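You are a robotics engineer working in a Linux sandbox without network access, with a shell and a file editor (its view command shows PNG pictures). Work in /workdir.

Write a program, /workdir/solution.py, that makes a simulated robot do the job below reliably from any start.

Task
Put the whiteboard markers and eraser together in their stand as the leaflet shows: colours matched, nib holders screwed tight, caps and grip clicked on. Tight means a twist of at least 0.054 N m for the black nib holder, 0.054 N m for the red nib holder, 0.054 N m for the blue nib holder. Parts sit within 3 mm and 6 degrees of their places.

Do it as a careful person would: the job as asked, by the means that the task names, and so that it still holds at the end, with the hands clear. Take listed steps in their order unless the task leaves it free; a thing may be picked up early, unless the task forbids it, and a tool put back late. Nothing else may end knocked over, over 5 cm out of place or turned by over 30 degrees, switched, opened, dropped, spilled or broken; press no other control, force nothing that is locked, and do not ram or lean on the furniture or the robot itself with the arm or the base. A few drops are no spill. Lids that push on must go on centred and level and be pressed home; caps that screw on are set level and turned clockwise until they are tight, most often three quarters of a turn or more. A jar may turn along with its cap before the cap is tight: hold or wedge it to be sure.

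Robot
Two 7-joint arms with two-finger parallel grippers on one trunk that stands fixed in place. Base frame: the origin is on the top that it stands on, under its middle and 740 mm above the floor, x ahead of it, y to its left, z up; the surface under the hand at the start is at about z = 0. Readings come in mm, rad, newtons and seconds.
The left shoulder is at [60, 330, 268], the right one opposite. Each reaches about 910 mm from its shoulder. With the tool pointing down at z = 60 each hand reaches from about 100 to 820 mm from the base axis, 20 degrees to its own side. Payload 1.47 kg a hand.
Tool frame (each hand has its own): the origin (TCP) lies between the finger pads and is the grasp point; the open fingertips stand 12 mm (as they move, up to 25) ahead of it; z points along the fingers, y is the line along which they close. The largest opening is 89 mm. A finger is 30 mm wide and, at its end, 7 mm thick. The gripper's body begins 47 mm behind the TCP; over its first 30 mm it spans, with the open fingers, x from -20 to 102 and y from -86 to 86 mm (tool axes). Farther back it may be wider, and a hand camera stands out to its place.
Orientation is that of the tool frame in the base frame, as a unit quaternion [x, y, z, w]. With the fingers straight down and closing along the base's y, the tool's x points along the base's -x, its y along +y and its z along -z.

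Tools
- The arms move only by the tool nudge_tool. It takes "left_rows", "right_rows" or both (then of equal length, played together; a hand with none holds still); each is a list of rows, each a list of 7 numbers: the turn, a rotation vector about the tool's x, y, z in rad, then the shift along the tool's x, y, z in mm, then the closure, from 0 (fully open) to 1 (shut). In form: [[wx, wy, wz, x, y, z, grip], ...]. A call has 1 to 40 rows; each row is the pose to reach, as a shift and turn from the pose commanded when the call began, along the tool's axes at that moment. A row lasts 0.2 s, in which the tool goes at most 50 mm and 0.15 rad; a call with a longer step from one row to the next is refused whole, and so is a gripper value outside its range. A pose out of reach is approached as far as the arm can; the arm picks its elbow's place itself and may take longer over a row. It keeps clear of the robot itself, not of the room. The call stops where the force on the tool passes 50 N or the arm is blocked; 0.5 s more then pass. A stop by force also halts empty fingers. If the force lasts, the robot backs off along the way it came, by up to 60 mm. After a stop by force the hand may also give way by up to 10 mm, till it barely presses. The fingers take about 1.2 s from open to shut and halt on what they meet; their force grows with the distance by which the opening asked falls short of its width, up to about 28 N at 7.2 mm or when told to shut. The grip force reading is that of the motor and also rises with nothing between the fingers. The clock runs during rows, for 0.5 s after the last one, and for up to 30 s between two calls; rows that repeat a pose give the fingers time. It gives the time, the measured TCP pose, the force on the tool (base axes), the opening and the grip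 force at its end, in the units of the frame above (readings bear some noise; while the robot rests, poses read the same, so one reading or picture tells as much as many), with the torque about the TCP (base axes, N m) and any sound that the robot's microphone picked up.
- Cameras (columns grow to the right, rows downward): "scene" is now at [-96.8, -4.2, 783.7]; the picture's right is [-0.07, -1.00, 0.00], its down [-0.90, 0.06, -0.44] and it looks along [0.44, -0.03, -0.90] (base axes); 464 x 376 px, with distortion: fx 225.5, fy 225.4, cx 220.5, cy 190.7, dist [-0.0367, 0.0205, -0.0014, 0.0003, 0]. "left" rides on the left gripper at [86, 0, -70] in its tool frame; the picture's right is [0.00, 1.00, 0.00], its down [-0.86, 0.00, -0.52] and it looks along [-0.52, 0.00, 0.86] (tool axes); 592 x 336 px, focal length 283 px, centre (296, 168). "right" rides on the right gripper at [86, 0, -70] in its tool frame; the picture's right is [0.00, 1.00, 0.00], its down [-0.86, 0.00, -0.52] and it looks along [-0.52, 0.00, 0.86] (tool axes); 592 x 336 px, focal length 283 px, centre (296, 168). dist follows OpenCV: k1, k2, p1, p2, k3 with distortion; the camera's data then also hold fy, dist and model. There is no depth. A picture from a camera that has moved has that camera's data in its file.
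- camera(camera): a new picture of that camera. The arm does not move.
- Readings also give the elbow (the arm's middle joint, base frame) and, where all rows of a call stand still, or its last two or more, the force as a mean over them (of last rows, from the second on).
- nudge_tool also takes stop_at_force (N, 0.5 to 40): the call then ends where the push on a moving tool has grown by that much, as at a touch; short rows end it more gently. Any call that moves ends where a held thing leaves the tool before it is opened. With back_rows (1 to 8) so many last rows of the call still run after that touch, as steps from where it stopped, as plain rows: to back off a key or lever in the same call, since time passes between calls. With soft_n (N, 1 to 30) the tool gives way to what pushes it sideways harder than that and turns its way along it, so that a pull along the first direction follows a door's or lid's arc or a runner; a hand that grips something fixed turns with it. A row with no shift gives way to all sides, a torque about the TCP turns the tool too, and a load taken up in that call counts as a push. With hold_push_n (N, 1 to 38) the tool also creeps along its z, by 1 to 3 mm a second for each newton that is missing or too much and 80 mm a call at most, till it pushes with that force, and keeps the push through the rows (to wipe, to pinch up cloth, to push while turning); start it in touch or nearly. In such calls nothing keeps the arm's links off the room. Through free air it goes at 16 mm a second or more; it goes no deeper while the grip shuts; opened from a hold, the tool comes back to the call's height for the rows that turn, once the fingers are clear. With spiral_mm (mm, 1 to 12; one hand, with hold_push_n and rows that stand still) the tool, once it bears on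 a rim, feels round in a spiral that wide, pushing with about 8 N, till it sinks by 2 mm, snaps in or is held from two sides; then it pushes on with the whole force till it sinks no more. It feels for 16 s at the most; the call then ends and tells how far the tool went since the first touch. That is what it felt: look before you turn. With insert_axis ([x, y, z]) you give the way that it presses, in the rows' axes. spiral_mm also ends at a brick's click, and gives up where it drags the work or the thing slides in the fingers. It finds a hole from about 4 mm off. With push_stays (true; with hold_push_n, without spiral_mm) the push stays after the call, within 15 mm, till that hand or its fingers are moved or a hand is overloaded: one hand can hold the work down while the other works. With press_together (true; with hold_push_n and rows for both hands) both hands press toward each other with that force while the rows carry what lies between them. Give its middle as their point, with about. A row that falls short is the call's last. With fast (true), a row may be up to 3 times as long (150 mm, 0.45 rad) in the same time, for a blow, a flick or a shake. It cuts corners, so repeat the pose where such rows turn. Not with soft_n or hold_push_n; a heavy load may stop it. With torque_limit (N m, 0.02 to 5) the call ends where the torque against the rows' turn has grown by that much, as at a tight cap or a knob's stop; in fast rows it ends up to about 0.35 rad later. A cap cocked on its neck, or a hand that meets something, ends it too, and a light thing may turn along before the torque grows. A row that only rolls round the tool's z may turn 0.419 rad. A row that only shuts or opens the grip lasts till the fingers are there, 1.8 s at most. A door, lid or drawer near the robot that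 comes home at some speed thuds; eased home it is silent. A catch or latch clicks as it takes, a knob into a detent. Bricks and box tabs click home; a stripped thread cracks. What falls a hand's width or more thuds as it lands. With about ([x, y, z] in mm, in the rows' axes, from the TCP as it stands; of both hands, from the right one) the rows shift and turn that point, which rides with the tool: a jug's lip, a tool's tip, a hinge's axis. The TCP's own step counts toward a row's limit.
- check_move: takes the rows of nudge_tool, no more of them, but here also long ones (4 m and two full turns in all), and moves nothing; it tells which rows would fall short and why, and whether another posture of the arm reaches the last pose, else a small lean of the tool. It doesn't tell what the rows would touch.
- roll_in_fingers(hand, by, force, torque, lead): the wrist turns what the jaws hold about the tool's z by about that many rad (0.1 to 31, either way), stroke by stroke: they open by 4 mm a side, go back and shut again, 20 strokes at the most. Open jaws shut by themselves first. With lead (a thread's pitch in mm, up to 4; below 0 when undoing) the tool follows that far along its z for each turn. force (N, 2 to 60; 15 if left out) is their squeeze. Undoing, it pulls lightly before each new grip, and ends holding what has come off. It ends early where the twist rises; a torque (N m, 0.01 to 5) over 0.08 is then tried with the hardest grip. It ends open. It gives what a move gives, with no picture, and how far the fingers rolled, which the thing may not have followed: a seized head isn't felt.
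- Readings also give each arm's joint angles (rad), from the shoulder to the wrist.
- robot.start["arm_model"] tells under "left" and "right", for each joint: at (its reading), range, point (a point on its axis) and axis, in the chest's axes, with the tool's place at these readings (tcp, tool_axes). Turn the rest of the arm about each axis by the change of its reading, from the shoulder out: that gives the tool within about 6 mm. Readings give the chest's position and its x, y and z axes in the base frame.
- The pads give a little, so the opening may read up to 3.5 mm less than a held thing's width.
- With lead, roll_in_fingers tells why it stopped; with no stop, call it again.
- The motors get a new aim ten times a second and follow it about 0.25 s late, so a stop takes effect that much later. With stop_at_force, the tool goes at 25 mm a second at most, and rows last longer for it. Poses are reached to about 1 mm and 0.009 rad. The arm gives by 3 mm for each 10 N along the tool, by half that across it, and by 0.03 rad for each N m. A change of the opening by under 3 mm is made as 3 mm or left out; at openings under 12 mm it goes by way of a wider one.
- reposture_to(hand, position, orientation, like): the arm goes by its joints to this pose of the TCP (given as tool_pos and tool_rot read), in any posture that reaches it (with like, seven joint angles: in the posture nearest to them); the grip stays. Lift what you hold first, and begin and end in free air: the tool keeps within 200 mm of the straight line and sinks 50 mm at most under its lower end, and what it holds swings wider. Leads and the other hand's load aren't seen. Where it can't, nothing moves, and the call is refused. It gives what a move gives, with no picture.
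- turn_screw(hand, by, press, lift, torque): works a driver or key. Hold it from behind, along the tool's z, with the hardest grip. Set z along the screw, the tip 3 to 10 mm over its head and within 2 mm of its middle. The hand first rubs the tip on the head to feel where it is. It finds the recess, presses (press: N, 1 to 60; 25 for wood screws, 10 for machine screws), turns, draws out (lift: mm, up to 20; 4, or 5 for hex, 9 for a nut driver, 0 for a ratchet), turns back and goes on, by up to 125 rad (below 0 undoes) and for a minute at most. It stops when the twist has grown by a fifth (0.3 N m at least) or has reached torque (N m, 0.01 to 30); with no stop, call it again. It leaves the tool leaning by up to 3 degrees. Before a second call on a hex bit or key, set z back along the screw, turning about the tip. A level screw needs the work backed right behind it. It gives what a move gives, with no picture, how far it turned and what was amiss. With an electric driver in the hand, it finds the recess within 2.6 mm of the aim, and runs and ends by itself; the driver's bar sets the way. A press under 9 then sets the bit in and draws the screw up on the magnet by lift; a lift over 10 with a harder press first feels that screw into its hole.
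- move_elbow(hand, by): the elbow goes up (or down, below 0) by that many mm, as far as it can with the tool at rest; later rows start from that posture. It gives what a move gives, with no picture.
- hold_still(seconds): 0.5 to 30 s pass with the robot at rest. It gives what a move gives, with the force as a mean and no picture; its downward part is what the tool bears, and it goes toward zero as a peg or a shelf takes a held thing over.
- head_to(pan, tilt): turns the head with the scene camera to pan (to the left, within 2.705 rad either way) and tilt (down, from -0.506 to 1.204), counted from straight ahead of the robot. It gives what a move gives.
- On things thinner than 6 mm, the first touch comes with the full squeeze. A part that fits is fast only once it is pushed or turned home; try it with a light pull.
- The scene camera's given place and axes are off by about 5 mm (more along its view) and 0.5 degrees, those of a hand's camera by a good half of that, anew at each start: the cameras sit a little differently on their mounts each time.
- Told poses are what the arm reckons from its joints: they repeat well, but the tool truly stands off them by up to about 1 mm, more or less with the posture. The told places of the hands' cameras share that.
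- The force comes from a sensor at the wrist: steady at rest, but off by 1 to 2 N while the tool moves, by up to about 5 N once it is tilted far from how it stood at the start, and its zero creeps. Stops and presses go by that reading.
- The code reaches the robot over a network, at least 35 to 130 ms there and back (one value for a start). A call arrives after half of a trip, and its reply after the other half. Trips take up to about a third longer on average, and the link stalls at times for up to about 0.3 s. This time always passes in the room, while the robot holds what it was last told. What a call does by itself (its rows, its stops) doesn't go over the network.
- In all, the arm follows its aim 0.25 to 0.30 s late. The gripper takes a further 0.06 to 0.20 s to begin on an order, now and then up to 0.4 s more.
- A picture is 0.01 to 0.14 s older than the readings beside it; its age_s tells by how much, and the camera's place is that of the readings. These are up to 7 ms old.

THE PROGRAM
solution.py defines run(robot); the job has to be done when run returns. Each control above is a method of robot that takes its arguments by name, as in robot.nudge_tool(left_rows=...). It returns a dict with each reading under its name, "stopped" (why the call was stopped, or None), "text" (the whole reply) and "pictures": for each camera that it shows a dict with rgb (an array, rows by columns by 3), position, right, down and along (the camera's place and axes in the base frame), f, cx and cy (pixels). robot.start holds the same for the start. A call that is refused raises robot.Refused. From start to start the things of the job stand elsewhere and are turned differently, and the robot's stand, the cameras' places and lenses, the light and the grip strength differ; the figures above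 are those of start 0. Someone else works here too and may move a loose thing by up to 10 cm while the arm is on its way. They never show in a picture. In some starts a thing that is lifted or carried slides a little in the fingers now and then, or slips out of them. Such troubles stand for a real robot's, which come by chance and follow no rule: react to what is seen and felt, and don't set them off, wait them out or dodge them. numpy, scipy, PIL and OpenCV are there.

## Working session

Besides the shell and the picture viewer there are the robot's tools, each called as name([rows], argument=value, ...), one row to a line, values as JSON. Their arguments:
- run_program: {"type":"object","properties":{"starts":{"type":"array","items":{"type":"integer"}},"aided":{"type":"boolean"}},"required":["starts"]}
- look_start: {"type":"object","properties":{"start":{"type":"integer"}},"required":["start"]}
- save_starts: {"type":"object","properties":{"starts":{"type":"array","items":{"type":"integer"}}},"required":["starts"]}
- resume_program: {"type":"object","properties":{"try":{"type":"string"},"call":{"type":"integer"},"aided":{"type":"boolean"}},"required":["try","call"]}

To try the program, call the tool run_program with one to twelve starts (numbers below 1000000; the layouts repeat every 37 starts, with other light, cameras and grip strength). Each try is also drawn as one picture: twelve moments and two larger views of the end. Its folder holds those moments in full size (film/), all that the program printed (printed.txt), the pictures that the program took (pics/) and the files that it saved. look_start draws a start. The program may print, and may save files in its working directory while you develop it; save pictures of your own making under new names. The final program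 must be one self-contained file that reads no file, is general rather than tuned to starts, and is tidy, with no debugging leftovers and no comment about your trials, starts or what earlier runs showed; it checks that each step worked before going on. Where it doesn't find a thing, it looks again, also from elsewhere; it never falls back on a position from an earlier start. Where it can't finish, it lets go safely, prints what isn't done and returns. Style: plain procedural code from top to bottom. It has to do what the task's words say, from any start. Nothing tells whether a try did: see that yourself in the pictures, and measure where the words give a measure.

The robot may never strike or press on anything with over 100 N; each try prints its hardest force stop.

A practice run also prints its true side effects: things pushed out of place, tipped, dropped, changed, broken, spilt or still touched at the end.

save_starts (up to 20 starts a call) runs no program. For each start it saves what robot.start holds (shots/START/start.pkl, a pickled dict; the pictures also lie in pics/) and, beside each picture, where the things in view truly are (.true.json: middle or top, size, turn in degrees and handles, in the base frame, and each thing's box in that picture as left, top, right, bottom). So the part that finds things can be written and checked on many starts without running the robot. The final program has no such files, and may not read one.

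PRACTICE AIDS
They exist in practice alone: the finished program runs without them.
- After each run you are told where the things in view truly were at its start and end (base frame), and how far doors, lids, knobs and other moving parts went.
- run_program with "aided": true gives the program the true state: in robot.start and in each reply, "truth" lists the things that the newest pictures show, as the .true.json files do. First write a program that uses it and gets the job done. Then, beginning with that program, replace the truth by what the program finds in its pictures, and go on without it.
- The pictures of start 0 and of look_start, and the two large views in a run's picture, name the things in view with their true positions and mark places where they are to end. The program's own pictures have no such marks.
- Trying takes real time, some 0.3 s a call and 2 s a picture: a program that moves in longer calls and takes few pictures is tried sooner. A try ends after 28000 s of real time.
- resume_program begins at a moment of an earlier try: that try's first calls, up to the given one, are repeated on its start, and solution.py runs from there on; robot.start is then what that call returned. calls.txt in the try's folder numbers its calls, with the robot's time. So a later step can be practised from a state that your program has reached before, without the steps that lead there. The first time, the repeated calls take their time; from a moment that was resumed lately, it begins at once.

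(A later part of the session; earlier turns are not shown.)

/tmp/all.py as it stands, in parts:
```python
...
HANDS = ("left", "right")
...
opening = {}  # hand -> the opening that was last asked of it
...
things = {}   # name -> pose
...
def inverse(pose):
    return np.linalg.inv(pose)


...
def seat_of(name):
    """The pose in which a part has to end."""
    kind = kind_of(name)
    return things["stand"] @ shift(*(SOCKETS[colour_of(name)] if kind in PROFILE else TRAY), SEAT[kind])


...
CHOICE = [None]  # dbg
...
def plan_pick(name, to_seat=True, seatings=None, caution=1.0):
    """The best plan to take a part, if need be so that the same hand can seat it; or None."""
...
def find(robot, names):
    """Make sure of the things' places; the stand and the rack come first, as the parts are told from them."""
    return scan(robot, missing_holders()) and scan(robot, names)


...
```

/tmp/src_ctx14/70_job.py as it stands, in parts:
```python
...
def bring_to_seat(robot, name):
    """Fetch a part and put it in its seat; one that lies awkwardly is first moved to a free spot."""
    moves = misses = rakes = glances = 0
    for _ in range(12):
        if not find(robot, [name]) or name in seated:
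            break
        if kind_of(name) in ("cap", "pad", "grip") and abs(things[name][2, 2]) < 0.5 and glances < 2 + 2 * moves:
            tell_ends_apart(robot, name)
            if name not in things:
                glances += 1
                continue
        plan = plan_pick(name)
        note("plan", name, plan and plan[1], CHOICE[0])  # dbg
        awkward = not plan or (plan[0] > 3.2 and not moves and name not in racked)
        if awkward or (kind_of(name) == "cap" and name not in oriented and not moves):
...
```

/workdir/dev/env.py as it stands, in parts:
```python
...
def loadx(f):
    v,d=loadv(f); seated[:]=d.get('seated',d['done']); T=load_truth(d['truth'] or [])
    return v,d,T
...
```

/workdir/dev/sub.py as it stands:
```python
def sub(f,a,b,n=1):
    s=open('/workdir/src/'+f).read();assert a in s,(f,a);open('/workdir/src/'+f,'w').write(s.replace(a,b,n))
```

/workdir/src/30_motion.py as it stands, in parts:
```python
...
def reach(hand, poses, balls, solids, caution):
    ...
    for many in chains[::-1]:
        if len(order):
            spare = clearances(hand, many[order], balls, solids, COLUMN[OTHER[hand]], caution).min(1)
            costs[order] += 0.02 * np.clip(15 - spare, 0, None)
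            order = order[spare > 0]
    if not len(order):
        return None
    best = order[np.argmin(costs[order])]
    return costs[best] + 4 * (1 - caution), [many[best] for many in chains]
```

```bash
cd /workdir; grep -c "gone stand" runs/05[0-8]_start*/log.txt | grep -v ":0"; echo; grep -c "gone rack" runs/05[0-8]_start*/log.txt | grep -v ":0"; echo; grep -h " moved " runs/05[0-8]_start*/log.txt | cut -c1-140 | head -40; cat dev/sum.sh; N=14 W=150 dev/sum.sh 058 | grep -v "^$" | head -120
```

```text
 281.3 moved red cartridge [ 380. -190.    0.] [ 380.26 -192.71   -0.  ]
 985.9 moved red cap [304.32  58.84  10.5 ] [288.54  66.27  10.5 ]
1006.4 moved grip [ 380. -130.    0.] [ 346.79 -133.62    0.  ]
 257.1 moved black nib holder [ 241.17 -173.47   -0.  ] [ 243.65 -163.61   14.79]
 835.0 moved black cartridge [200. 410.   0.] [199.22 409.22  -0.  ]
  64.3 moved red nib holder [  45.75 -240.81   14.79] [  28.05 -243.83   14.79]
  76.4 moved red nib holder [  48.01 -242.97   14.79] [  29.64 -241.87   14.79]
1450.4 moved blue cap [320. 110.   0.] [320.05 107.89  -0.  ]
 274.5 moved red cartridge [201.53  -4.5    5.  ] [238.38 -53.24   5.  ]
1063.5 moved red cap [339.84 294.87  10.5 ] [319.1  328.22  10.5 ]
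2170.1 moved blue cap [320. 110.   0.] [319.52 109.44  -0.  ]
 464.5 moved blue cartridge [320. 170.   0.] [322.69 179.71   6.  ]
 484.2 moved blue cartridge [322.69 179.71   6.  ] [326.15 179.24   6.  ]
 270.9 moved black nib holder [ 185.69 -229.2    14.79] [ 185.69 -229.2    14.79]
 290.7 moved black nib holder [ 185.69 -229.2    14.79] [ 185.69 -229.2    14.79]
 530.6 moved black nib holder [304.72   4.77  14.79] [305.99   3.55  14.79]
1115.6 moved black cap [320. -10.   0.] [320.04  -7.76  -0.  ]
 546.9 moved red nib holder [ 440.22 -271.25   14.79] [ 446.59 -256.63   14.79]
 276.5 moved black nib holder [87.14 -6.99 14.79] [ 94.77 -12.98  14.79]
 288.9 moved black nib holder [86.07 -6.08 14.79] [93.46 -4.8  14.79]
1079.3 moved grip [ 347.42 -472.18    0.  ] [ 399.08 -418.87    0.  ]
 923.4 moved black cap [  94.92 -169.26   10.5 ] [  -3.38 -151.35   10.5 ]
 925.2 moved blue cap [338.86 357.37  10.5 ] [354.14 390.14  10.5 ]
#!/bin/bash
# sum.sh run : only the unusual lines of every start of a run
for d in /workdir/runs/$1_start*; do echo "--- $(basename $d) pics $(ls $d/v*.pkl | wc -l) taps $(grep -c ' tap ' $d/log.txt) finds $(grep -c ' find ' $d/log.txt)"
grep -E "calibrate [a-z]* 0\.[0-6]|LOST|SHORT|NOT IN|LAST|moved|touched|returned| lost |gone|refused|not arr|off the way|no way|laid|FINAL|screwed.*False|None \(|\* .*stopped" $d/log.txt | sed 's/np.float64//g; s/  */ /g; s/stopped in row [0-9]* //; s/; the commanded pose is now the measured one//; s/nudge_tool//' | cut -c1-${W:-100} | head -${N:-14}
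grep -E " (felt|down|press) " $d/log.txt | sed -E 's/\[ */[/g; s/  */ /g; s/nib holder/nib/; s/(black|red|blue) //' | awk '{ if($2=="felt") printf "f%s%s ", $4, ($3=="True"?"":"!"); else if($2=="down") {gsub(/\]/,"",$7); printf "%s%.0f ", substr($3,1,3), $7} else {gsub(/\]/,"",$6); printf "P%.0f ", $6} } END {print ""}' | cut -c1-400
done
--- 058_start776 pics 67 taps 23 finds 12
 162.4 *  (right hand): it sank and bears again, or is held from two sides []
 554.9 laid red nib holder [376.32 -49.07 14.79]
 887.8 no way left [-0.29 -0.97 2.02 1.92 -0.06 0.85 1.77] [-0.04 -0.29 0.54 2.34 0.1 1.72 -0.1 ]
 887.8 not arrived left [-0.04 -0.29 0.54 2.34 0.1 1.72 -0.1 ] [-0.29 -0.97 2.02 1.92 -0.06 0.85 1.77]
 887.8 no way left [-0.29 -0.97 2.02 1.92 -0.06 0.85 1.77] [-0.41 -0.37 0.76 2.35 0.24 1.75 -0.07]
 887.8 not arrived left [-0.41 -0.37 0.76 2.35 0.24 1.75 -0.07] [-0.29 -0.97 2.02 1.92 -0.06 0.85 1.77]
1221.0 FINAL ('', 12)
bar0 bar27 bar1 bar23 bar-0 car-1 car1 car-0 f3.3 nib1 nib-0 f-0.6 nib-0 f0.6 nib0 cap0 P1 cap-2 P1 cap-0 P1 f0.4 pad-0 f0.2 gri-0 P1 
--- 058_start779 pics 65 taps 26 finds 7
 84.6 *  (right hand): it sank and bears again, or is held from two sides []
 316.6 laid black nib holder [ 364.38 -175.6 14.79]
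 947.3 plan blue cap None (0.0, (1.11), (0.68))
 975.6 laid blue cap [ 397.57 -193.92 10.5 ]
1149.2 FINAL ('', 11)
bar0 bar26 bar-1 bar1 car-1 car65 car-0 car-1 f-1.2 nib1 nib-0 f-0.2 nib-1 f-0.3 nib-0 cap-1 P1 cap-1 P1 cap-0 P1 f0.0 pad-0 f0.3 gri-0 P2 
--- 058_start780 pics 65 taps 37 finds 5
 0.0 calibrate left 0.65 [2.71 0.15 4.34]
 64.5 no way left [-2.79 0.1 -0.12 1.55 0.01 1.35 -1.12] [-2.1 0.1 0. 1.55 0. 1.35 -1.12]
 64.5 no way left [-2.79 0.1 -0.12 1.55 0.01 1.35 -1.12] [-2.1 -0.25 0. 1.55 0. 1.7 -1.12]
 134.3 *  (right hand): it sank and bears again, or is held from two sides []
 554.2 plan red nib holder None (0.0, (0.39), (0.88))
 595.4 laid red nib holder [ 182.03 -141.35 14.79]
 884.7 plan black cap None (0.0, (0.41), (0.61))
 911.1 laid black cap [277.97 51.04 10.5 ]
1223.8 FINAL ('', 12)
bar27 bar1 bar27 bar0 bar0 car66 car-0 car0 car0 f0.5 nib0 f0.8 nib-0 f-0.0 nib-0 cap-2 P1 cap-1 P1 cap-3 P1 f0.2 pad4 pad-0 f0.3 gri-0 P1 
--- 058_start785 pics 67 taps 42 finds 6
 688.6 plan blue nib holder None (0.0, (0.41), (0.68))
 729.9 laid blue nib holder [323.05 -91.03 14.79]
 923.4 gone black cap [ 94.92 -169.26 10.5 ]
 923.4 moved black cap [ 94.92 -169.26 10.5 ] [ -3.38 -151.35 10.5 ]
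 925.3 refused reposture_to it found no way there; nothing moved
 925.3 off the way right None [-0.8 0.1 0. 1.55 0. 1.35 -0.52] [-1.57 0.1 -0.04 1.55 0. 1.35 -0.52]
 927.0 refused reposture_to it found no way there; nothing moved
 927.0 off the way right None [-0.8 0.1 0. 1.55 0. 1.35 -0.52] [-1.31 0.1 0.12 1.55 -0.01 1.35 -0.5 ]
 929.0 refused reposture_to it found no way there; nothing moved
 929.0 off the way right None [-0.8 0.1 0. 1.55 0. 1.35 -0.52] [-1.18 0.1 0.19 1.55 -0.02 1.35 -0.5 ]
 930.2 refused reposture_to it found no way there; nothing moved
 943.8 plan black cap None (0.0, (0.47), (0.47))
 967.8 laid black cap [304.81 -79.66 10.5 ]
1043.6 off the way left None [-2.81 -0.02 1.03 1.45 0.05 1.56 -1.64] [-1.97 -0.01 0.21 1.45 0.03 1.56 -1.62]
bar26 bar0 bar10 bar12 car-1 car-0 car0 f-0.1 nib1 f-0.3 nib1 nib-0 f-1.6 nib1 nib-0 cap-3 P1 cap-3 P1 cap-3 P1 f0.2 pad3 pad0 f0.0 gri-0 P1 
--- 058_start788 pics 64 taps 25 finds 7
 66.7 *  (left hand): it sank and bears again, or is held from two sides []
 116.0 *  (right hand): it sank and bears again, or is held from two sides []
 157.1 *  (right hand): it sank and bears again, or is held from two sides []
 842.7 refused reposture_to it found no way there; nothing moved
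 842.7 off the way right None [-0.73 0.54 1.7 2.33 0.37 1.26 -2.06] [-0.46 0.2 1.06 2.44 0.47 1.21 -0.99]
 915.2 refused reposture_to it found no way there; nothing moved
 915.2 off the way left None [-0.81 0.61 1.73 2.32 0.15 1.55 -2.2 ] [-0.48 0.03 0.99 2.38 0.33 1.66 -0.89]
1048.8 laid grip [320. -10. 0.]
1129.9 FINAL ('', 10)
bar27 bar0 bar28 bar-0 bar24 bar-0 car-0 car-0 car0 f-2.3 nib-0 f1.6 nib0 f1.4 nib0 cap-3 P1 cap-4 P1 cap-0 P1 f-0.3 pad4 pad-0 f0.3 gri2 gri-0 P1 
--- 058_start789 pics 68 taps 28 finds 11
 0.0 calibrate left 0.65 [ 1.26 -2.73 1.14]
 149.2 *  (left hand): it sank and bears again, or is held from two sides []
 188.2 *  (left hand): it sank and bears again, or is held from two sides []
 925.2 moved blue cap [338.86 357.37 10.5 ] [354.14 390.14 10.5 ]
 949.5 laid blue cap [304.41 -19. 10.5 ]
1133.1 FINAL ('', 11)
bar0 bar27 bar-0 bar28 bar-0 car-1 car66 car-0 car0 f0.5 nib-0 f2.2 nib0 f2.3 nib0 cap-1 P1 cap0 P1 cap1 P1 f0.6 pad0 f-0.2 gri2 gri-0 P1 
--- 058_start791 pics 61 taps 41 finds 7
 734.5 plan black cap None (0.0, (0.32), (0.62))
 763.5 laid black cap [429.79 4.83 10.5 ]
1020.5 FINAL ('', 12)
bar17 bar-1 bar0 bar0 car-0 car0 car-0 f1.9 nib1 nib-0 f0.6 nib-0 f-4.3 nib6 cap-1 P1 cap-1 P1 cap18 cap0 P1 f0.2 pad-0 f-0.2 gri-0 P0 
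--- 058_start792 pics 61 taps 31 finds 6
 70.7 *  (right hand): it sank and bears again, or is held from two sides []
 153.1 *  (left hand): it sank and bears again, or is held from two sides []
 911.0 plan blue cap None (0.0, (0.31), (0.56))
 956.9 laid blue cap [392.4 3.04 10.5 ]
1119.2 FINAL ('', 12)
bar26 bar-0 bar-1 bar29 bar1 car-0 car0 car-1 f-2.0 nib-0 f3.4 nib-0 f-0.1 nib1 nib-0 cap-3 P1 cap-1 P1 cap-1 P1 f0.1 pad4 pad0 f-0.2 gri-0 P1 
--- 058_start793 pics 158 taps 24 finds 10
 46.3 gone blue nib holder [ 307.36 -348.22 14.79]
 90.0 *  (left hand): it sank and bears again, or is held from two sides []
 952.5 plan pad None (0.0, (0.34), (0.73))
1017.7 laid pad [380. -10. 0.]
1017.7 plan pad None (0.0, (0.39), (0.39))
1069.3 laid pad [380. -10. 0.]
1069.3 plan pad None (0.0, (0.24), (0.24))
1119.7 laid pad [380. -10. 0.]
1119.7 plan pad None (0.0, (0.24), (0.24))
1173.4 laid pad [380. -10. 0.]
1173.4 plan pad None (0.0, (0.24), (0.24))
1225.8 laid pad [380. -10. 0.]
1225.8 plan pad None (0.0, (0.24), (0.24))
1275.0 laid pad [380. -10. 0.]
bar24 bar0 bar0 bar27 bar0 car-0 car0 car-1 f0.5 nib0 f1.7 nib0 f1.5 nib1 nib-0 cap1 P1 cap1 P1 cap-0 P1 
--- 058_start796 pics 66 taps 41 finds 5
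 36.9 refused reposture_to it found no way there; nothing moved
 36.9 off the way left None [-1.32 -0.17 0.17 1.31 0. 0.68 -1.2 ] [-1.53 0.1 -0.07 1.55 0.01 1.35 -0.56]
 570.4 laid blue nib holder [368.4 7.8 14.79]
 763.4 laid black cap [394.89 -20.12 10.5 ]
1077.8 laid grip [380. -10. 0.]
1179.9 FINAL ('', 12)
bar-0 bar27 bar-0 bar0 car-1 car0 car-0 f0.4 nib-0 f0.1 nib2 nib0 f-0.4 nib1 cap-1 P1 cap15 cap-2 P1 cap-2 P1 f0.0 pad5 pad-0 f-0.2 gri2 gri-0 P1 
--- 058_start800 pics 66 taps 42 finds 8
 94.7 *  (left hand): it sank and bears again, or is held from two sides []
 150.2 *  (left hand): it sank and bears again, or is held from two sides []
 399.2 plan red nib holder None (0.0, (0.55), (0.71))
 441.0 laid red nib holder [436.47 -49.05 14.79]
 773.2 laid black cap [205.33 127.19 10.5 ]
 800.8 refused reposture_to it found no way there; nothing moved
 800.8 off the way left None [-0.51 0.18 1.49 2.33 0.13 1.27 -1.15] [ 0.25 -0.07 1.03 2.51 -0.31 1.21 -0.42]
1062.8 refused reposture_to it found no way there; nothing moved
1062.8 off the way right None [-0.99 0.62 1.9 2.51 2.43 -0.99 -0.07] [-0.68 -0. 1.29 2.39 1.78 0.06 0.5 ]
1135.9 FINAL ('', 11)
bar15 bar-0 bar7 bar24 bar0 car1 car70 car-0 car-0 f2.1 nib-0 f-0.4 nib2 nib0 f-0.6 nib-0 cap0 P1 cap-1 P1 cap2 P1 f0.4 pad4 pad-0 f0.9 gri-0 P1 
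--- 058_start802 pics 61 taps 45 finds 6
 121.0 *  (left hand): it sank and bears again, or is held from two sides []
 157.7 *  (left hand): it sank and bears again, or is held from two sides []
 770.1 off the way left None [ 0.35 -0.01 0.04 1.86 0.13 1.43 0.99] [-0.3 -0.01 0.69 1.86 0.13 1.44 0.98]
 965.8 off the way left None [ 0.39 0.01 -0.15 2.41 -0.21 0.86 -0.77] [-0.25 0.01 0.48 2.41 -0.22 0.86 -0.76]
1078.9 FINAL ('', 12)
bar27 bar0 bar24 bar0 bar24 bar-0 car-1 car66 car0 car-0 f-0.4 nib1 nib-0 f1.7 nib0 f1.3 nib0 cap2 P1 cap-1 P1 cap-2 P1 f0.2 pad-0 f-0.2 gri2 gri-0 P1 
```

```bash
cd /workdir; python - <<'E'
exec(open('/workdir/dev/sub.py').read())
sub('30_motion.py','costs[best] + 4 * (1 - caution)','costs[best] + 8 * (1 - caution)')
sub('70_job.py','''        if not find(robot, [name]) or name in seated:
            break
        if kind_of''','''        if moves == 6 or not find(robot, [name]) or name in seated:
            break
        if kind_of''')
E
cat > /tmp/t3.py <<'E'
exec(open('/workdir/dev/env.py').read())
import time
for i in (46,49):
  v,d,T=loadx('/workdir/runs/058_start793/v%03d.pkl'%i)
  for h in HANDS: opening[h]=88
  t=time.time(); p=plan_pick('pad'); print(p and p[:2],CHOICE[0],time.time()-t)
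  if p: print((inverse(things['pad'])@p[3][1]).round(2))
things['pad']=seat_of('pad')
t=time.time(); p=plan_pick('grip'); print(p and p[:2],CHOICE[0],time.time()-t)
E
python /tmp/t3.py; cat src/40_vision.py
```

```text
(np.float64(2.4853772114267203), 'right') (1.85, np.float64(0.17), np.float64(0.47)) 1.6912803649902344
[[  0.98  -0.    -0.2  -41.22]
 [  0.    -1.     0.    -0.  ]
 [ -0.2   -0.    -0.98  32.68]
 [  0.     0.     0.     1.  ]]
(np.float64(2.478612311375133), 'right') (1.85, np.float64(0.17), np.float64(0.46)) 1.7929019927978516
[[  0.98  -0.    -0.2  -41.22]
 [ -0.    -1.     0.    -0.  ]
 [ -0.2    0.    -0.98  32.68]
 [  0.     0.     0.     1.  ]]
(np.float64(2.3394023785048326), 'right') (1.65, np.float64(0.32), np.float64(0.37)) 0.9712138175964355
# ----------------------------------------------------------------------------------------- vision
# A shape is a list of (colour, pieces); a piece is a set of points whose convex hull is solid.

def ramp(values, zero, one):
    return np.clip((values - zero) / (one - zero), 0, 1)


def balance_on_wood(camera, smooth):
    """Colour gains by the table's wood, which is the warmest tint that fills a good share of a picture."""
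    pixels, levels = smooth[::2, ::2].reshape(-1, 3), np.arange(-0.1, 1.4, 0.04)
    red, green, blue = pixels.T
    warmth = np.where((green > 35) & (red < 2.1 * green), np.log(red / blue), -9)
    shares = (abs(warmth - levels[:, None]) < 0.12).mean(1)
    wooden = abs(warmth - 0.05 - levels[np.argmax(shares * np.exp(4 * levels) * (shares > 0.06))]) < 0.24
    gains = WOOD / np.median(pixels[wooden] if wooden.any() else pixels, 0)
    change = gains / balance.setdefault(camera, gains)
    if wooden.mean() > 0.08 and change[0] < 1.35 * change[2]:
        balance[camera] = gains
    return balance[camera].astype(np.float32)


def colour_maps(camera, rgb):
    """The balanced picture, and how much each pixel is of each colour."""
    smooth = cv2.GaussianBlur(rgb.astype(np.float32), (0, 0), 0.7) + 1
    gains = balance_on_wood(camera, smooth)
    level = smooth.mean(2) * gains[1]
    red, green, blue = np.log(smooth * gains + 0.06).transpose(2, 0, 1)
    warmth = red - blue
    maps = {"red": ramp(red - green, 0.45, 0.65), "blue": ramp(warmth, -0.1, -0.3) * ramp(blue - green, 0, 0.1),
            "green": ramp(np.minimum(green - red, green - blue), 0.08, 0.22)}
    dull = (1 - maps["red"]) * (1 - maps["blue"]) * (1 - maps["green"])
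    plain = dull * ramp(warmth, 0.43, 0.29)
    wood = dull * ramp(warmth, 0.33, 0.47) * ramp(level, 0.3, 0.45)
    shaded = dull * (ramp(level, 0.55, 0.42) + ramp(level, 0.3, 0.2)) / 2
    maps.update(plain=plain, black=np.maximum(plain * ramp(level, 1.0, 0.75), shaded),
                light=plain * ramp(level, 0.95, 1.25), dark=ramp(level, 0.7, 0.45), wood=wood, any=1 - wood)
    return cv2.GaussianBlur(rgb * gains, (0, 0), 0.5), maps


def project(view, points):
    local = carry(view["to_camera"], points)
    return local[..., :2] / np.maximum(local[..., 2:], 1) * view["focal"] + view["centre"]


def on_level(view, pixels, height):
    """Where the rays through pixels meet a level."""
    rays = (np.asarray(pixels, float) - view["centre"]) / view["focal"]
    rays = np.concatenate([rays, np.ones(rays.shape[:-1] + (1,))], -1) @ view["pose"][:3, :3].T
    eye = view["pose"][:3, 3]
    return eye + rays * ((height - eye[2]) / np.minimum(rays[..., 2], -0.02))[..., None]


def sample(image, pixels):
    pixels = np.clip(pixels, -50, 5000).astype(np.float32)
    return cv2.remap(image, pixels[..., 0], pixels[..., 1], cv2.INTER_LINEAR)


def covered(view, pieces, grow=0):
    """The pixels that convex pieces cover."""
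    mask = np.zeros(view["rgb"].shape[:2], np.uint8)
    for piece in pieces:
        piece = piece[carry(view["to_camera"], piece)[:, 2] > 8]
        if len(piece) > 2:
            corners = np.clip(project(view, piece), -4000, 4000) * 8
            cv2.fillConvexPoly(mask, cv2.convexHull(corners.round().astype(np.int32)), 1, shift=3)
    if grow:
        mask = cv2.dilate(mask, cv2.getStructuringElement(cv2.MORPH_ELLIPSE, (2 * grow + 1,) * 2))
    return mask.astype(np.float32)


def box(x, y, z):
    return np.array(list(itertools.product(x, y, z)), float)


def rings(profile, x=0.0, y=0.0):
    angles = np.linspace(0, 2 * np.pi, 24, endpoint=False)
    return np.array([(x + r * np.cos(a), y + r * np.sin(a), z) for z, r in profile for a in angles])


BALL = rings([(-1, 0), (-0.7, 0.74), (0, 1.03), (0.7, 0.74), (1, 0)])[::2]


def finger_pads(width):
    tips, half = fingertips(width) - 0.5, width / 2 + 0.7
    rim = [(end * x, tips - back) for end in (1, -1) for x, back in ((15.4, 42), (15.4, 3.2), (14.5, 1), (12.3, 0))]
    return [np.array([(x, side * y, z) for x, z in rim for y in (half, half + 6.2)]) for side in (1, -1)]


def feet_pieces():
    pieces = [carry(frame(row[:3], row[3:12].reshape(3, 3)),
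                    (box(*zip(-row[12:15], row[12:15]))[:, None] + BALL * row[15]).reshape(-1, 3))
              for row in np.vstack([MAST[2:4], FEET[1::2]])]
    return pieces + [rings([(0, 49), (47, 49)], -2)] + [rings([(0, 65), (11, 65)], x, y) for x, y, _ in SHOULDER.values()]


def robot_pieces(camera):
    pieces = [spot + BALL * 28 for spot in np.linspace(*POLE, 25)]
    for hand in HANDS:
        width = width_of(hand)
        balls = hand_balls(width)
        if hand == camera:
            balls = balls[balls[:, 4] > 0][len(PALM_BALLS):]
            pieces += [carry(tool_of(hand), pad) for pad in finger_pads(width)]
            shank = np.vstack([box((-16, 16), (width / 2, width / 2 + thick), [fingertips(width) - back])
                               for thick, back in ((7, 9), (13, 70))])
            pieces += [carry(tool_of(hand), shank * (1, side, 1)) for side in (1, -1)]
        centres, radii, _ = arm_balls(hand, joints_of(hand)[None], balls)
        pieces += [centre + BALL * (radius + (2 if hand == camera else 6)) for centre, radius in zip(centres[0], radii)]
    return pieces


def prepare(camera, picture):
    rgb, focal = picture["rgb"], np.array([picture["f"], picture.get("fy", picture["f"])])
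    centre = np.array([picture["cx"], picture["cy"]]) - 0.5
    within = np.ones(rgb.shape[:2], np.float32)
    if "dist" in picture:
        lens = np.array([[focal[0], 0, centre[0]], [0, focal[1], centre[1]], [0, 0, 1]])
        rgb, within = (cv2.undistort(image, lens, np.array(picture["dist"], float)) for image in (rgb, within))
    axes = Rotation.from_matrix(np.column_stack([picture[key] for key in ("right", "down", "along")])).as_matrix()
    pose = frame(picture["position"], axes) @ mounting.get(camera, np.eye(4))
    view = {"camera": camera, "pose": pose, "to_camera": inverse(pose), "focal": focal, "centre": centre}
    view["rgb"], view["maps"] = colour_maps(camera, rgb)
    vivid = sum(view["maps"][colour] for colour in ("red", "blue", "green")) > 0.6
    view["vivid"] = cv2.dilate(vivid.astype(np.float32), np.ones((9, 9), np.uint8))
    hidden = np.maximum(covered(view, robot_pieces(camera), 2), covered(view, feet_pieces(), 2) * (1 - view["vivid"]))
    view["seen"] = (within > 0.99) * (1 - hidden)
    return view


def take_picture(robot, camera):
    reply = robot.camera(camera=camera)
    picture = reply["pictures"][camera]
    TRUTH[0] = reply.get("truth")  # dbg
    keep_picture(camera, picture)  # dbg
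    if opening.get(camera) == FULLY_OPEN and calibration[camera] < WELL_CALIBRATED:
        calibrate(prepare(camera, picture))
    return prepare(camera, picture)


def shape_of(name):
    """How a thing looks, its largest patch of colour first."""
    kind, colour = kind_of(name), colour_of(name)
    if kind == "leaflet":
        return [("plain", [np.array([(x, y, z) for x, z in ((0, 2), LEAFLET_TOP) for y in (-210, 210)], float)])]
    if kind == "stand":
        (length, width, top), (a, b) = BLOCK[kind], np.array(LABEL_SIZE) / 2
        labels = [(hue, [box((x - a, x + a), (LABEL_ROW - b, LABEL_ROW + b), [top])]) for hue, (x, _) in SOCKETS.items()]
        return [("light", [box((-length / 2, length / 2), (-width / 2, width / 2), [top])])] + labels
    if kind == "rack":
        return [(hue, [piece + (x, y, RACK_FLOOR) for piece in pieces]) for part, (x, y) in slots.items()
                for hue, pieces in [racked_shape_of(part)]]
    if kind == "barrel":
        return [(colour, [rings([(0, 10.5), (BAND[0], 10.5)])]), ("any", body_of(name, np.eye(4)))]
    if kind == "cartridge":
        return [(colour, [rings([(0, 6), (WHITE_END[0][0], 6)])]), ("light", [rings(WHITE_END)])]
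    if kind == "grip":
        length, width, top = BLOCK[kind]
        return [(colour, [np.vstack([box((cut - length / 2, length / 2 - cut), (cut - width / 2, width / 2 - cut), heights)
                                     for cut, heights in ((0.3, (2, top - 2)), (2, (0.5, top)))])])]
    return [(colour, body_of(name, np.eye(4)))]


def racked_shape_of(name):
    """What shows well of a part in the rack, or of its empty slot."""
    if name not in racked:
        return "dark", [rings([(BLOCK["rack"][2] - RACK_FLOOR, thickness_of(name) / 2 + 0.6)])]
    if kind_of(name) == "cartridge":
        return shape_of(name)[1]
    return "any", [np.maximum(piece, (-99, -99, BAND[0])) for piece in body_of(name, np.eye(4))]


def body_of(name, pose=None):
    """Convex pieces, in the base frame, of all that a thing hides."""
    kind, pose = kind_of(name), things[name] if pose is None else pose
    if kind in BLOCK:
        length, width, height = BLOCK[kind]
        pieces = [box((-length / 2, length / 2), (-width / 2, width / 2), (0, height))]
    elif kind == "leaflet":
        pieces = [np.vstack([shape_of(name)[0][1][0], box([LEAFLET_FOOT], (-210, 210), [0])])]
    else:
        pieces = [rings(piece) for piece in PROFILE[kind]]
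    return [carry(pose, piece) for piece in pieces]


def outline(view, pieces, pose, spacing=2.0):
    """Points along the silhouette of a union of pieces, and their outward directions in the picture."""
    hulls = []
    for piece in pieces:
        pixels = np.clip(project(view, carry(pose, piece)), -3000, 3000)
        order = cv2.convexHull(pixels.astype(np.float32), returnPoints=False)[:, 0]
        edges = np.roll(pixels[order], -1, 0) - pixels[order]
        lengths = np.linalg.norm(edges, axis=1) + 1e-9
        hulls.append((piece[order], pixels[order], lengths, edges[:, ::-1] * (1, -1) / lengths[:, None]))
    points, normals = [], []
    for i, (corners, _, lengths, outward) in enumerate(hulls):
        ends = np.cumsum(lengths)
        count = int(np.clip(ends[-1] / spacing, 12, 240))
        along = (np.arange(count) + 0.5) * ends[-1] / count
        edge = np.searchsorted(ends, along)
        share = (1 - (ends[edge] - along) / lengths[edge])[:, None]
        spots = corners[edge] * (1 - share) + np.roll(corners, -1, 0)[edge] * share
        pixels, keep = project(view, carry(pose, spots)) + outward[edge], np.ones(count, bool)
        for _, rim, _, faces in hulls[:i] + hulls[i + 1:]:
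            keep &= (pixels @ faces.T - (rim * faces).sum(1)).max(1) > 0
        points.append(spots[keep])
        normals.append(outward[edge][keep])
    return np.vstack(points), np.vstack(normals)


def edges_of(view, seen, shape, pose, span):
    """For outline points that are in sight: where they are, their normals, and how far off their edge lies."""
    steps = np.arange(-span - 3, span + 3.1, 0.5)
    middle, found = np.arange(6, len(steps) - 6), [np.zeros((1, 7))]
    for colour, pieces in shape:
        points, normals = outline(view, pieces, pose)
        if not len(points):
            continue
        points = carry(pose, points)
        lines = project(view, points)[:, None] + normals[:, None] * steps[:, None]
        sight, member, rgb = sample(seen, lines), sample(view["maps"][colour], lines), sample(view["rgb"], lines)
        change = np.linalg.norm(rgb[:, 2:] - rgb[:, :-2], axis=2)
        leaving = sum(member[:, middle - k] - member[:, middle + k] for k in (3, 4, 5)) / 3
        merit = ramp(leaving, 0.25, 0.7) * change[:, middle - 1] * (sight[:, middle - 3] * sight[:, middle + 3] > 0.9)
        best = np.argmax(merit / (1 + (steps[middle] / (span + 1)) ** 2), 1)
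        around = middle[best][:, None] + np.arange(-2, 3)
        weights = np.take_along_axis(change, around - 1, 1) ** 3 + 1e-12
        offsets = np.where(merit.max(1) > 0.015, (steps[around] * weights).sum(1) / weights.sum(1), np.nan)
        in_sight = (sight[:, len(steps) // 2] > 0.9) & (carry(view["to_camera"], points)[:, 2] > 20)
        found.append(np.c_[points, normals, offsets, in_sight])
    found = np.vstack(found)
    return found[found[:, 6] > 0, :6], found[:, 6].mean()


def fit(view, shape, pose, pivot, leeway, seen=None, spans=(8, 5, 3, 2, 2)):
    """Move a pose about a pivot, by about the leeway (3 shifts, 3 turns), till the shape lies on the picture.

    Gives the pose, the share of the outline in sight that found its edge, and the share that is in sight.
    """
    seen, leeway = view["seen"] if seen is None else seen, np.array(leeway, float) + 1e-6
    change, moved, support, sight = np.zeros(6), pose, 0.0, 0.0
    for span in spans:
        edges, sight = edges_of(view, seen, shape, moved, span)
        hits = edges[np.isfinite(edges[:, 5])]
        if len(hits) < 6:
            return moved, 0.0, sight
        points, normals, offsets = hits[:, :3], hits[:, 3:5], hits[:, 5]
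        motions = list(pivot[:3, :3].T) + [np.cross(axis, points - pivot[:3, 3]) for axis in pivot[:3, :3].T]
        pixels = project(view, points)
        slopes = np.column_stack([((project(view, points + 1e-3 * motion) - pixels) * normals).sum(1) * 1e3
                                  for motion in motions])
        step = np.zeros(6)
        for scale in (0.8, 0.4, 0.25):
            weights = 0.3 / (1 + ((offsets - slopes @ step) / max(scale * span, 0.6)) ** 2) ** 2
            step = np.linalg.solve((slopes.T * weights) @ slopes + np.diag(leeway ** -2),
                                   (slopes.T * weights) @ offsets - change / leeway ** 2)
        change += step
        moved = pivot @ frame(change[:3], Rotation.from_rotvec(change[3:]).as_matrix()) @ inverse(pivot) @ pose
        support = (abs(offsets - slopes @ step) < 1.3).sum() / len(edges)
    return moved, support, sight


def fit_on_table(view, shape, pose, middle, seen=None, spans=(8, 5, 3, 2, 2)):
    return fit(view, shape, pose, frame(middle), (10, 10, 0, 0, 0, 0.3), seen, spans)


def joint_marks(view, name, pose, reach):
    """For the spots round a pose's origin: above 0 where the outline of a block's joint lies round them, 0 if unseen."""
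    x, y = np.meshgrid(np.arange(-reach - 45, reach + 46), np.arange(-reach - 18, reach + 19), indexing="ij")
    pixels = project(view, carry(pose, np.stack([x, y, 0 * x], -1)))
    shade = cv2.GaussianBlur(np.log(sample(view["rgb"].sum(2), pixels) + 0.05), (0, 0), 0.8)
    edges = np.minimum(np.hypot(*np.gradient(shade)), 0.05)
    off_rim = np.maximum(abs(x) - JOINT[0], abs(y) - JOINT[1])[reach:-reach, reach:-reach]
    rim = np.exp(-(off_rim / 2.2) ** 2).astype(np.float32)
    halves = [cv2.matchTemplate(edges[:, half], rim[:, half], cv2.TM_CCOEFF_NORMED) for half in (slice(-18), slice(18, None))]
    in_sight = cv2.blur(sample(view["seen"] * view["maps"][colour_of(name)], pixels), rim.shape[::-1])[45:-45, 18:-18]
    return (np.minimum(*halves) - 0.2) * (in_sight > 0.88)


def calibrate(view):
    """Correct a hand camera's place by where it sees its own open fingers."""
    hand = view["camera"]
    tool, shape = tool_of(hand), [("black", finger_pads(width_of(hand)))]
    tips = covered(view, [carry(tool, np.maximum(pad, (-99, -99, 1))) for pad in shape[0][1]], 14)
    tips *= 1 - covered(view, [carry(tool, box((14, 16), (side * 49, side * 60), (-30, -5))) for side in (1, -1)], 10)
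    seeming, support, _ = fit(view, shape, tool, view["pose"], (3, 3, 3, 0.004, 0.004, 0.005), tips, (12, 8, 4, 2, 2))
    note("calibrate", hand, "%.2f" % support, (inverse(tool) @ seeming)[:3, 3])  # dbg
    if support > calibration[hand]:
        change = view["to_camera"] @ tool @ inverse(seeming) @ view["pose"]
        mounting[hand], calibration[hand] = mounting.get(hand, np.eye(4)) @ change, support


def over_table(points, inset=0.0):
    pose, half = room["table"]
    return (abs(carry(inverse(pose), points)[..., :2]) < half - inset).all(-1)


def search(views, template, step, headings, inset=0.0):
    """The place and heading on the table where a template's points (colour, x, y, z, weight) match best."""
    pad = int(max(np.hypot(x, y) for _, x, y, _, _ in template) / step) + 2
    pose, half = room["table"]
    corners = carry(pose, box((-half[0], half[0]), (-half[1], half[1]), [0]))
    xs, ys = (np.arange(corners[:, i].min() - pad * step, corners[:, i].max() + pad * step, step) for i in (0, 1))
    grid = np.stack(np.meshgrid(xs, ys, [0.0], indexing="ij"), -1)[:, :, 0]
    evidence = {}
    for height in {z for _, _, _, z, _ in template}:
        pixels = [project(view, grid + height * UP) for view in views]
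        sights = [sample(view["seen"], spots) / np.linalg.norm(grid - view["pose"][:3, 3], axis=2) ** 2 * 1e6
                  for view, spots in zip(views, pixels)]
        for colour in {hue for hue, _, _, z, _ in template if z == height}:
            total = sum((2 * sample(view["maps"][colour], spots) - 1) * sight for view, spots, sight in zip(views, pixels, sights))
            evidence[colour, height] = (total / (sum(sights) + 0.05)).astype(np.float32)
    inner = grid[pad:-pad, pad:-pad]
    allowed, best = over_table(inner, inset), (-np.inf, None)
    for heading in headings:
        score = np.zeros(inner.shape[:2], np.float32)
        for colour, x, y, z, weight in template:
            i, j = np.round(rotation_z(heading)[:2, :2] @ (x, y) / step).astype(int) + pad
            score += weight * evidence[colour, z][i:i + score.shape[0], j:j + score.shape[1]]
        score[~allowed] = -np.inf
        if score.max() > best[0]:
            best = score.max(), frame(inner.reshape(-1, 3)[score.argmax()]) @ spin(heading)
    return best[0] / sum(abs(point[4]) for point in template), best[1]


def find_table(views):
    xs = np.arange(-1300, 1301, 8.0)
    grid = np.stack(np.meshgrid(xs + 300, xs, [0.0], indexing="ij"), -1)[:, :, 0]
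    wood, hidden = np.zeros(grid.shape[:2], bool), np.hypot(grid[..., 0], grid[..., 1]) < 1000
    for view in views:
        pixels = project(view, grid)
        sight = sample(view["seen"], pixels) > 0.5
        wood |= sight & (sample(view["maps"]["wood"] * (1 - view["maps"]["dark"]), pixels) > 0.7)
        hidden &= ~sight
    wood = cv2.morphologyEx(wood.astype(np.uint8), cv2.MORPH_OPEN, np.ones((5, 5), np.uint8))
    if not wood.any():
        return
    _, labels = cv2.connectedComponents(cv2.dilate(wood | hidden, np.ones((5, 5), np.uint8)))
    top = (wood > 0) & (labels == np.bincount(labels[wood > 0]).argmax())
    centre, size, angle = cv2.minAreaRect(grid[top][:, :2].astype(np.float32))
    room["table"] = shift(*centre) @ spin(np.radians(angle)), np.array(size) / 2


def find_leaflet(views):
    """Find the leaflet; the wall is behind it, and furniture may stand at the table's ends."""
    slope, edge = LEAFLET_TOP[0] / LEAFLET_TOP[1], LEAFLET_WIDTH / 2
    across = np.linspace(20 - edge, edge - 20, 9)
    template = [("light", z * slope, y, z, 1) for z in (14, 90, 170, 250) for y in across]
    template += [("wood", -16, y, 0, 1.5) for y in across]
    template += [("wood", z * slope, y, z, 2.5) for z in (14, 50, 90) for y in (-edge - 16, edge + 16)]
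    score, pose = search(views, template, 10, np.radians(np.arange(0, 360, 4)), 120)
    note("leaflet", "%.2f" % score)  # dbg
    if score < 0.3:
        return
    for view in views:
        better, support, sight = fit_on_table(view, shape_of("leaflet"), pose, pose[:3, 3], spans=(5, 3, 2))
        if support * sight > 0.25 and distance(better, pose) < 30:
            pose = better
    things["leaflet"] = pose
    table, half = room["table"]
    sides = [(table @ spin(k * np.pi / 2), half[k % 2]) for k in range(4)]
    back = int(np.argmax([side[:3, 0] @ pose[:3, 0] for side, _ in sides]))
    room["walls"] = [solid(sides[back][0] @ shift(sides[back][1] + 1020), (1000, 3000, 3000))]
    room["walls"] += [solid(side @ shift(out + 1150), (1000, 3000, 300)) for side, out in sides[1 - back % 2::2]]
```

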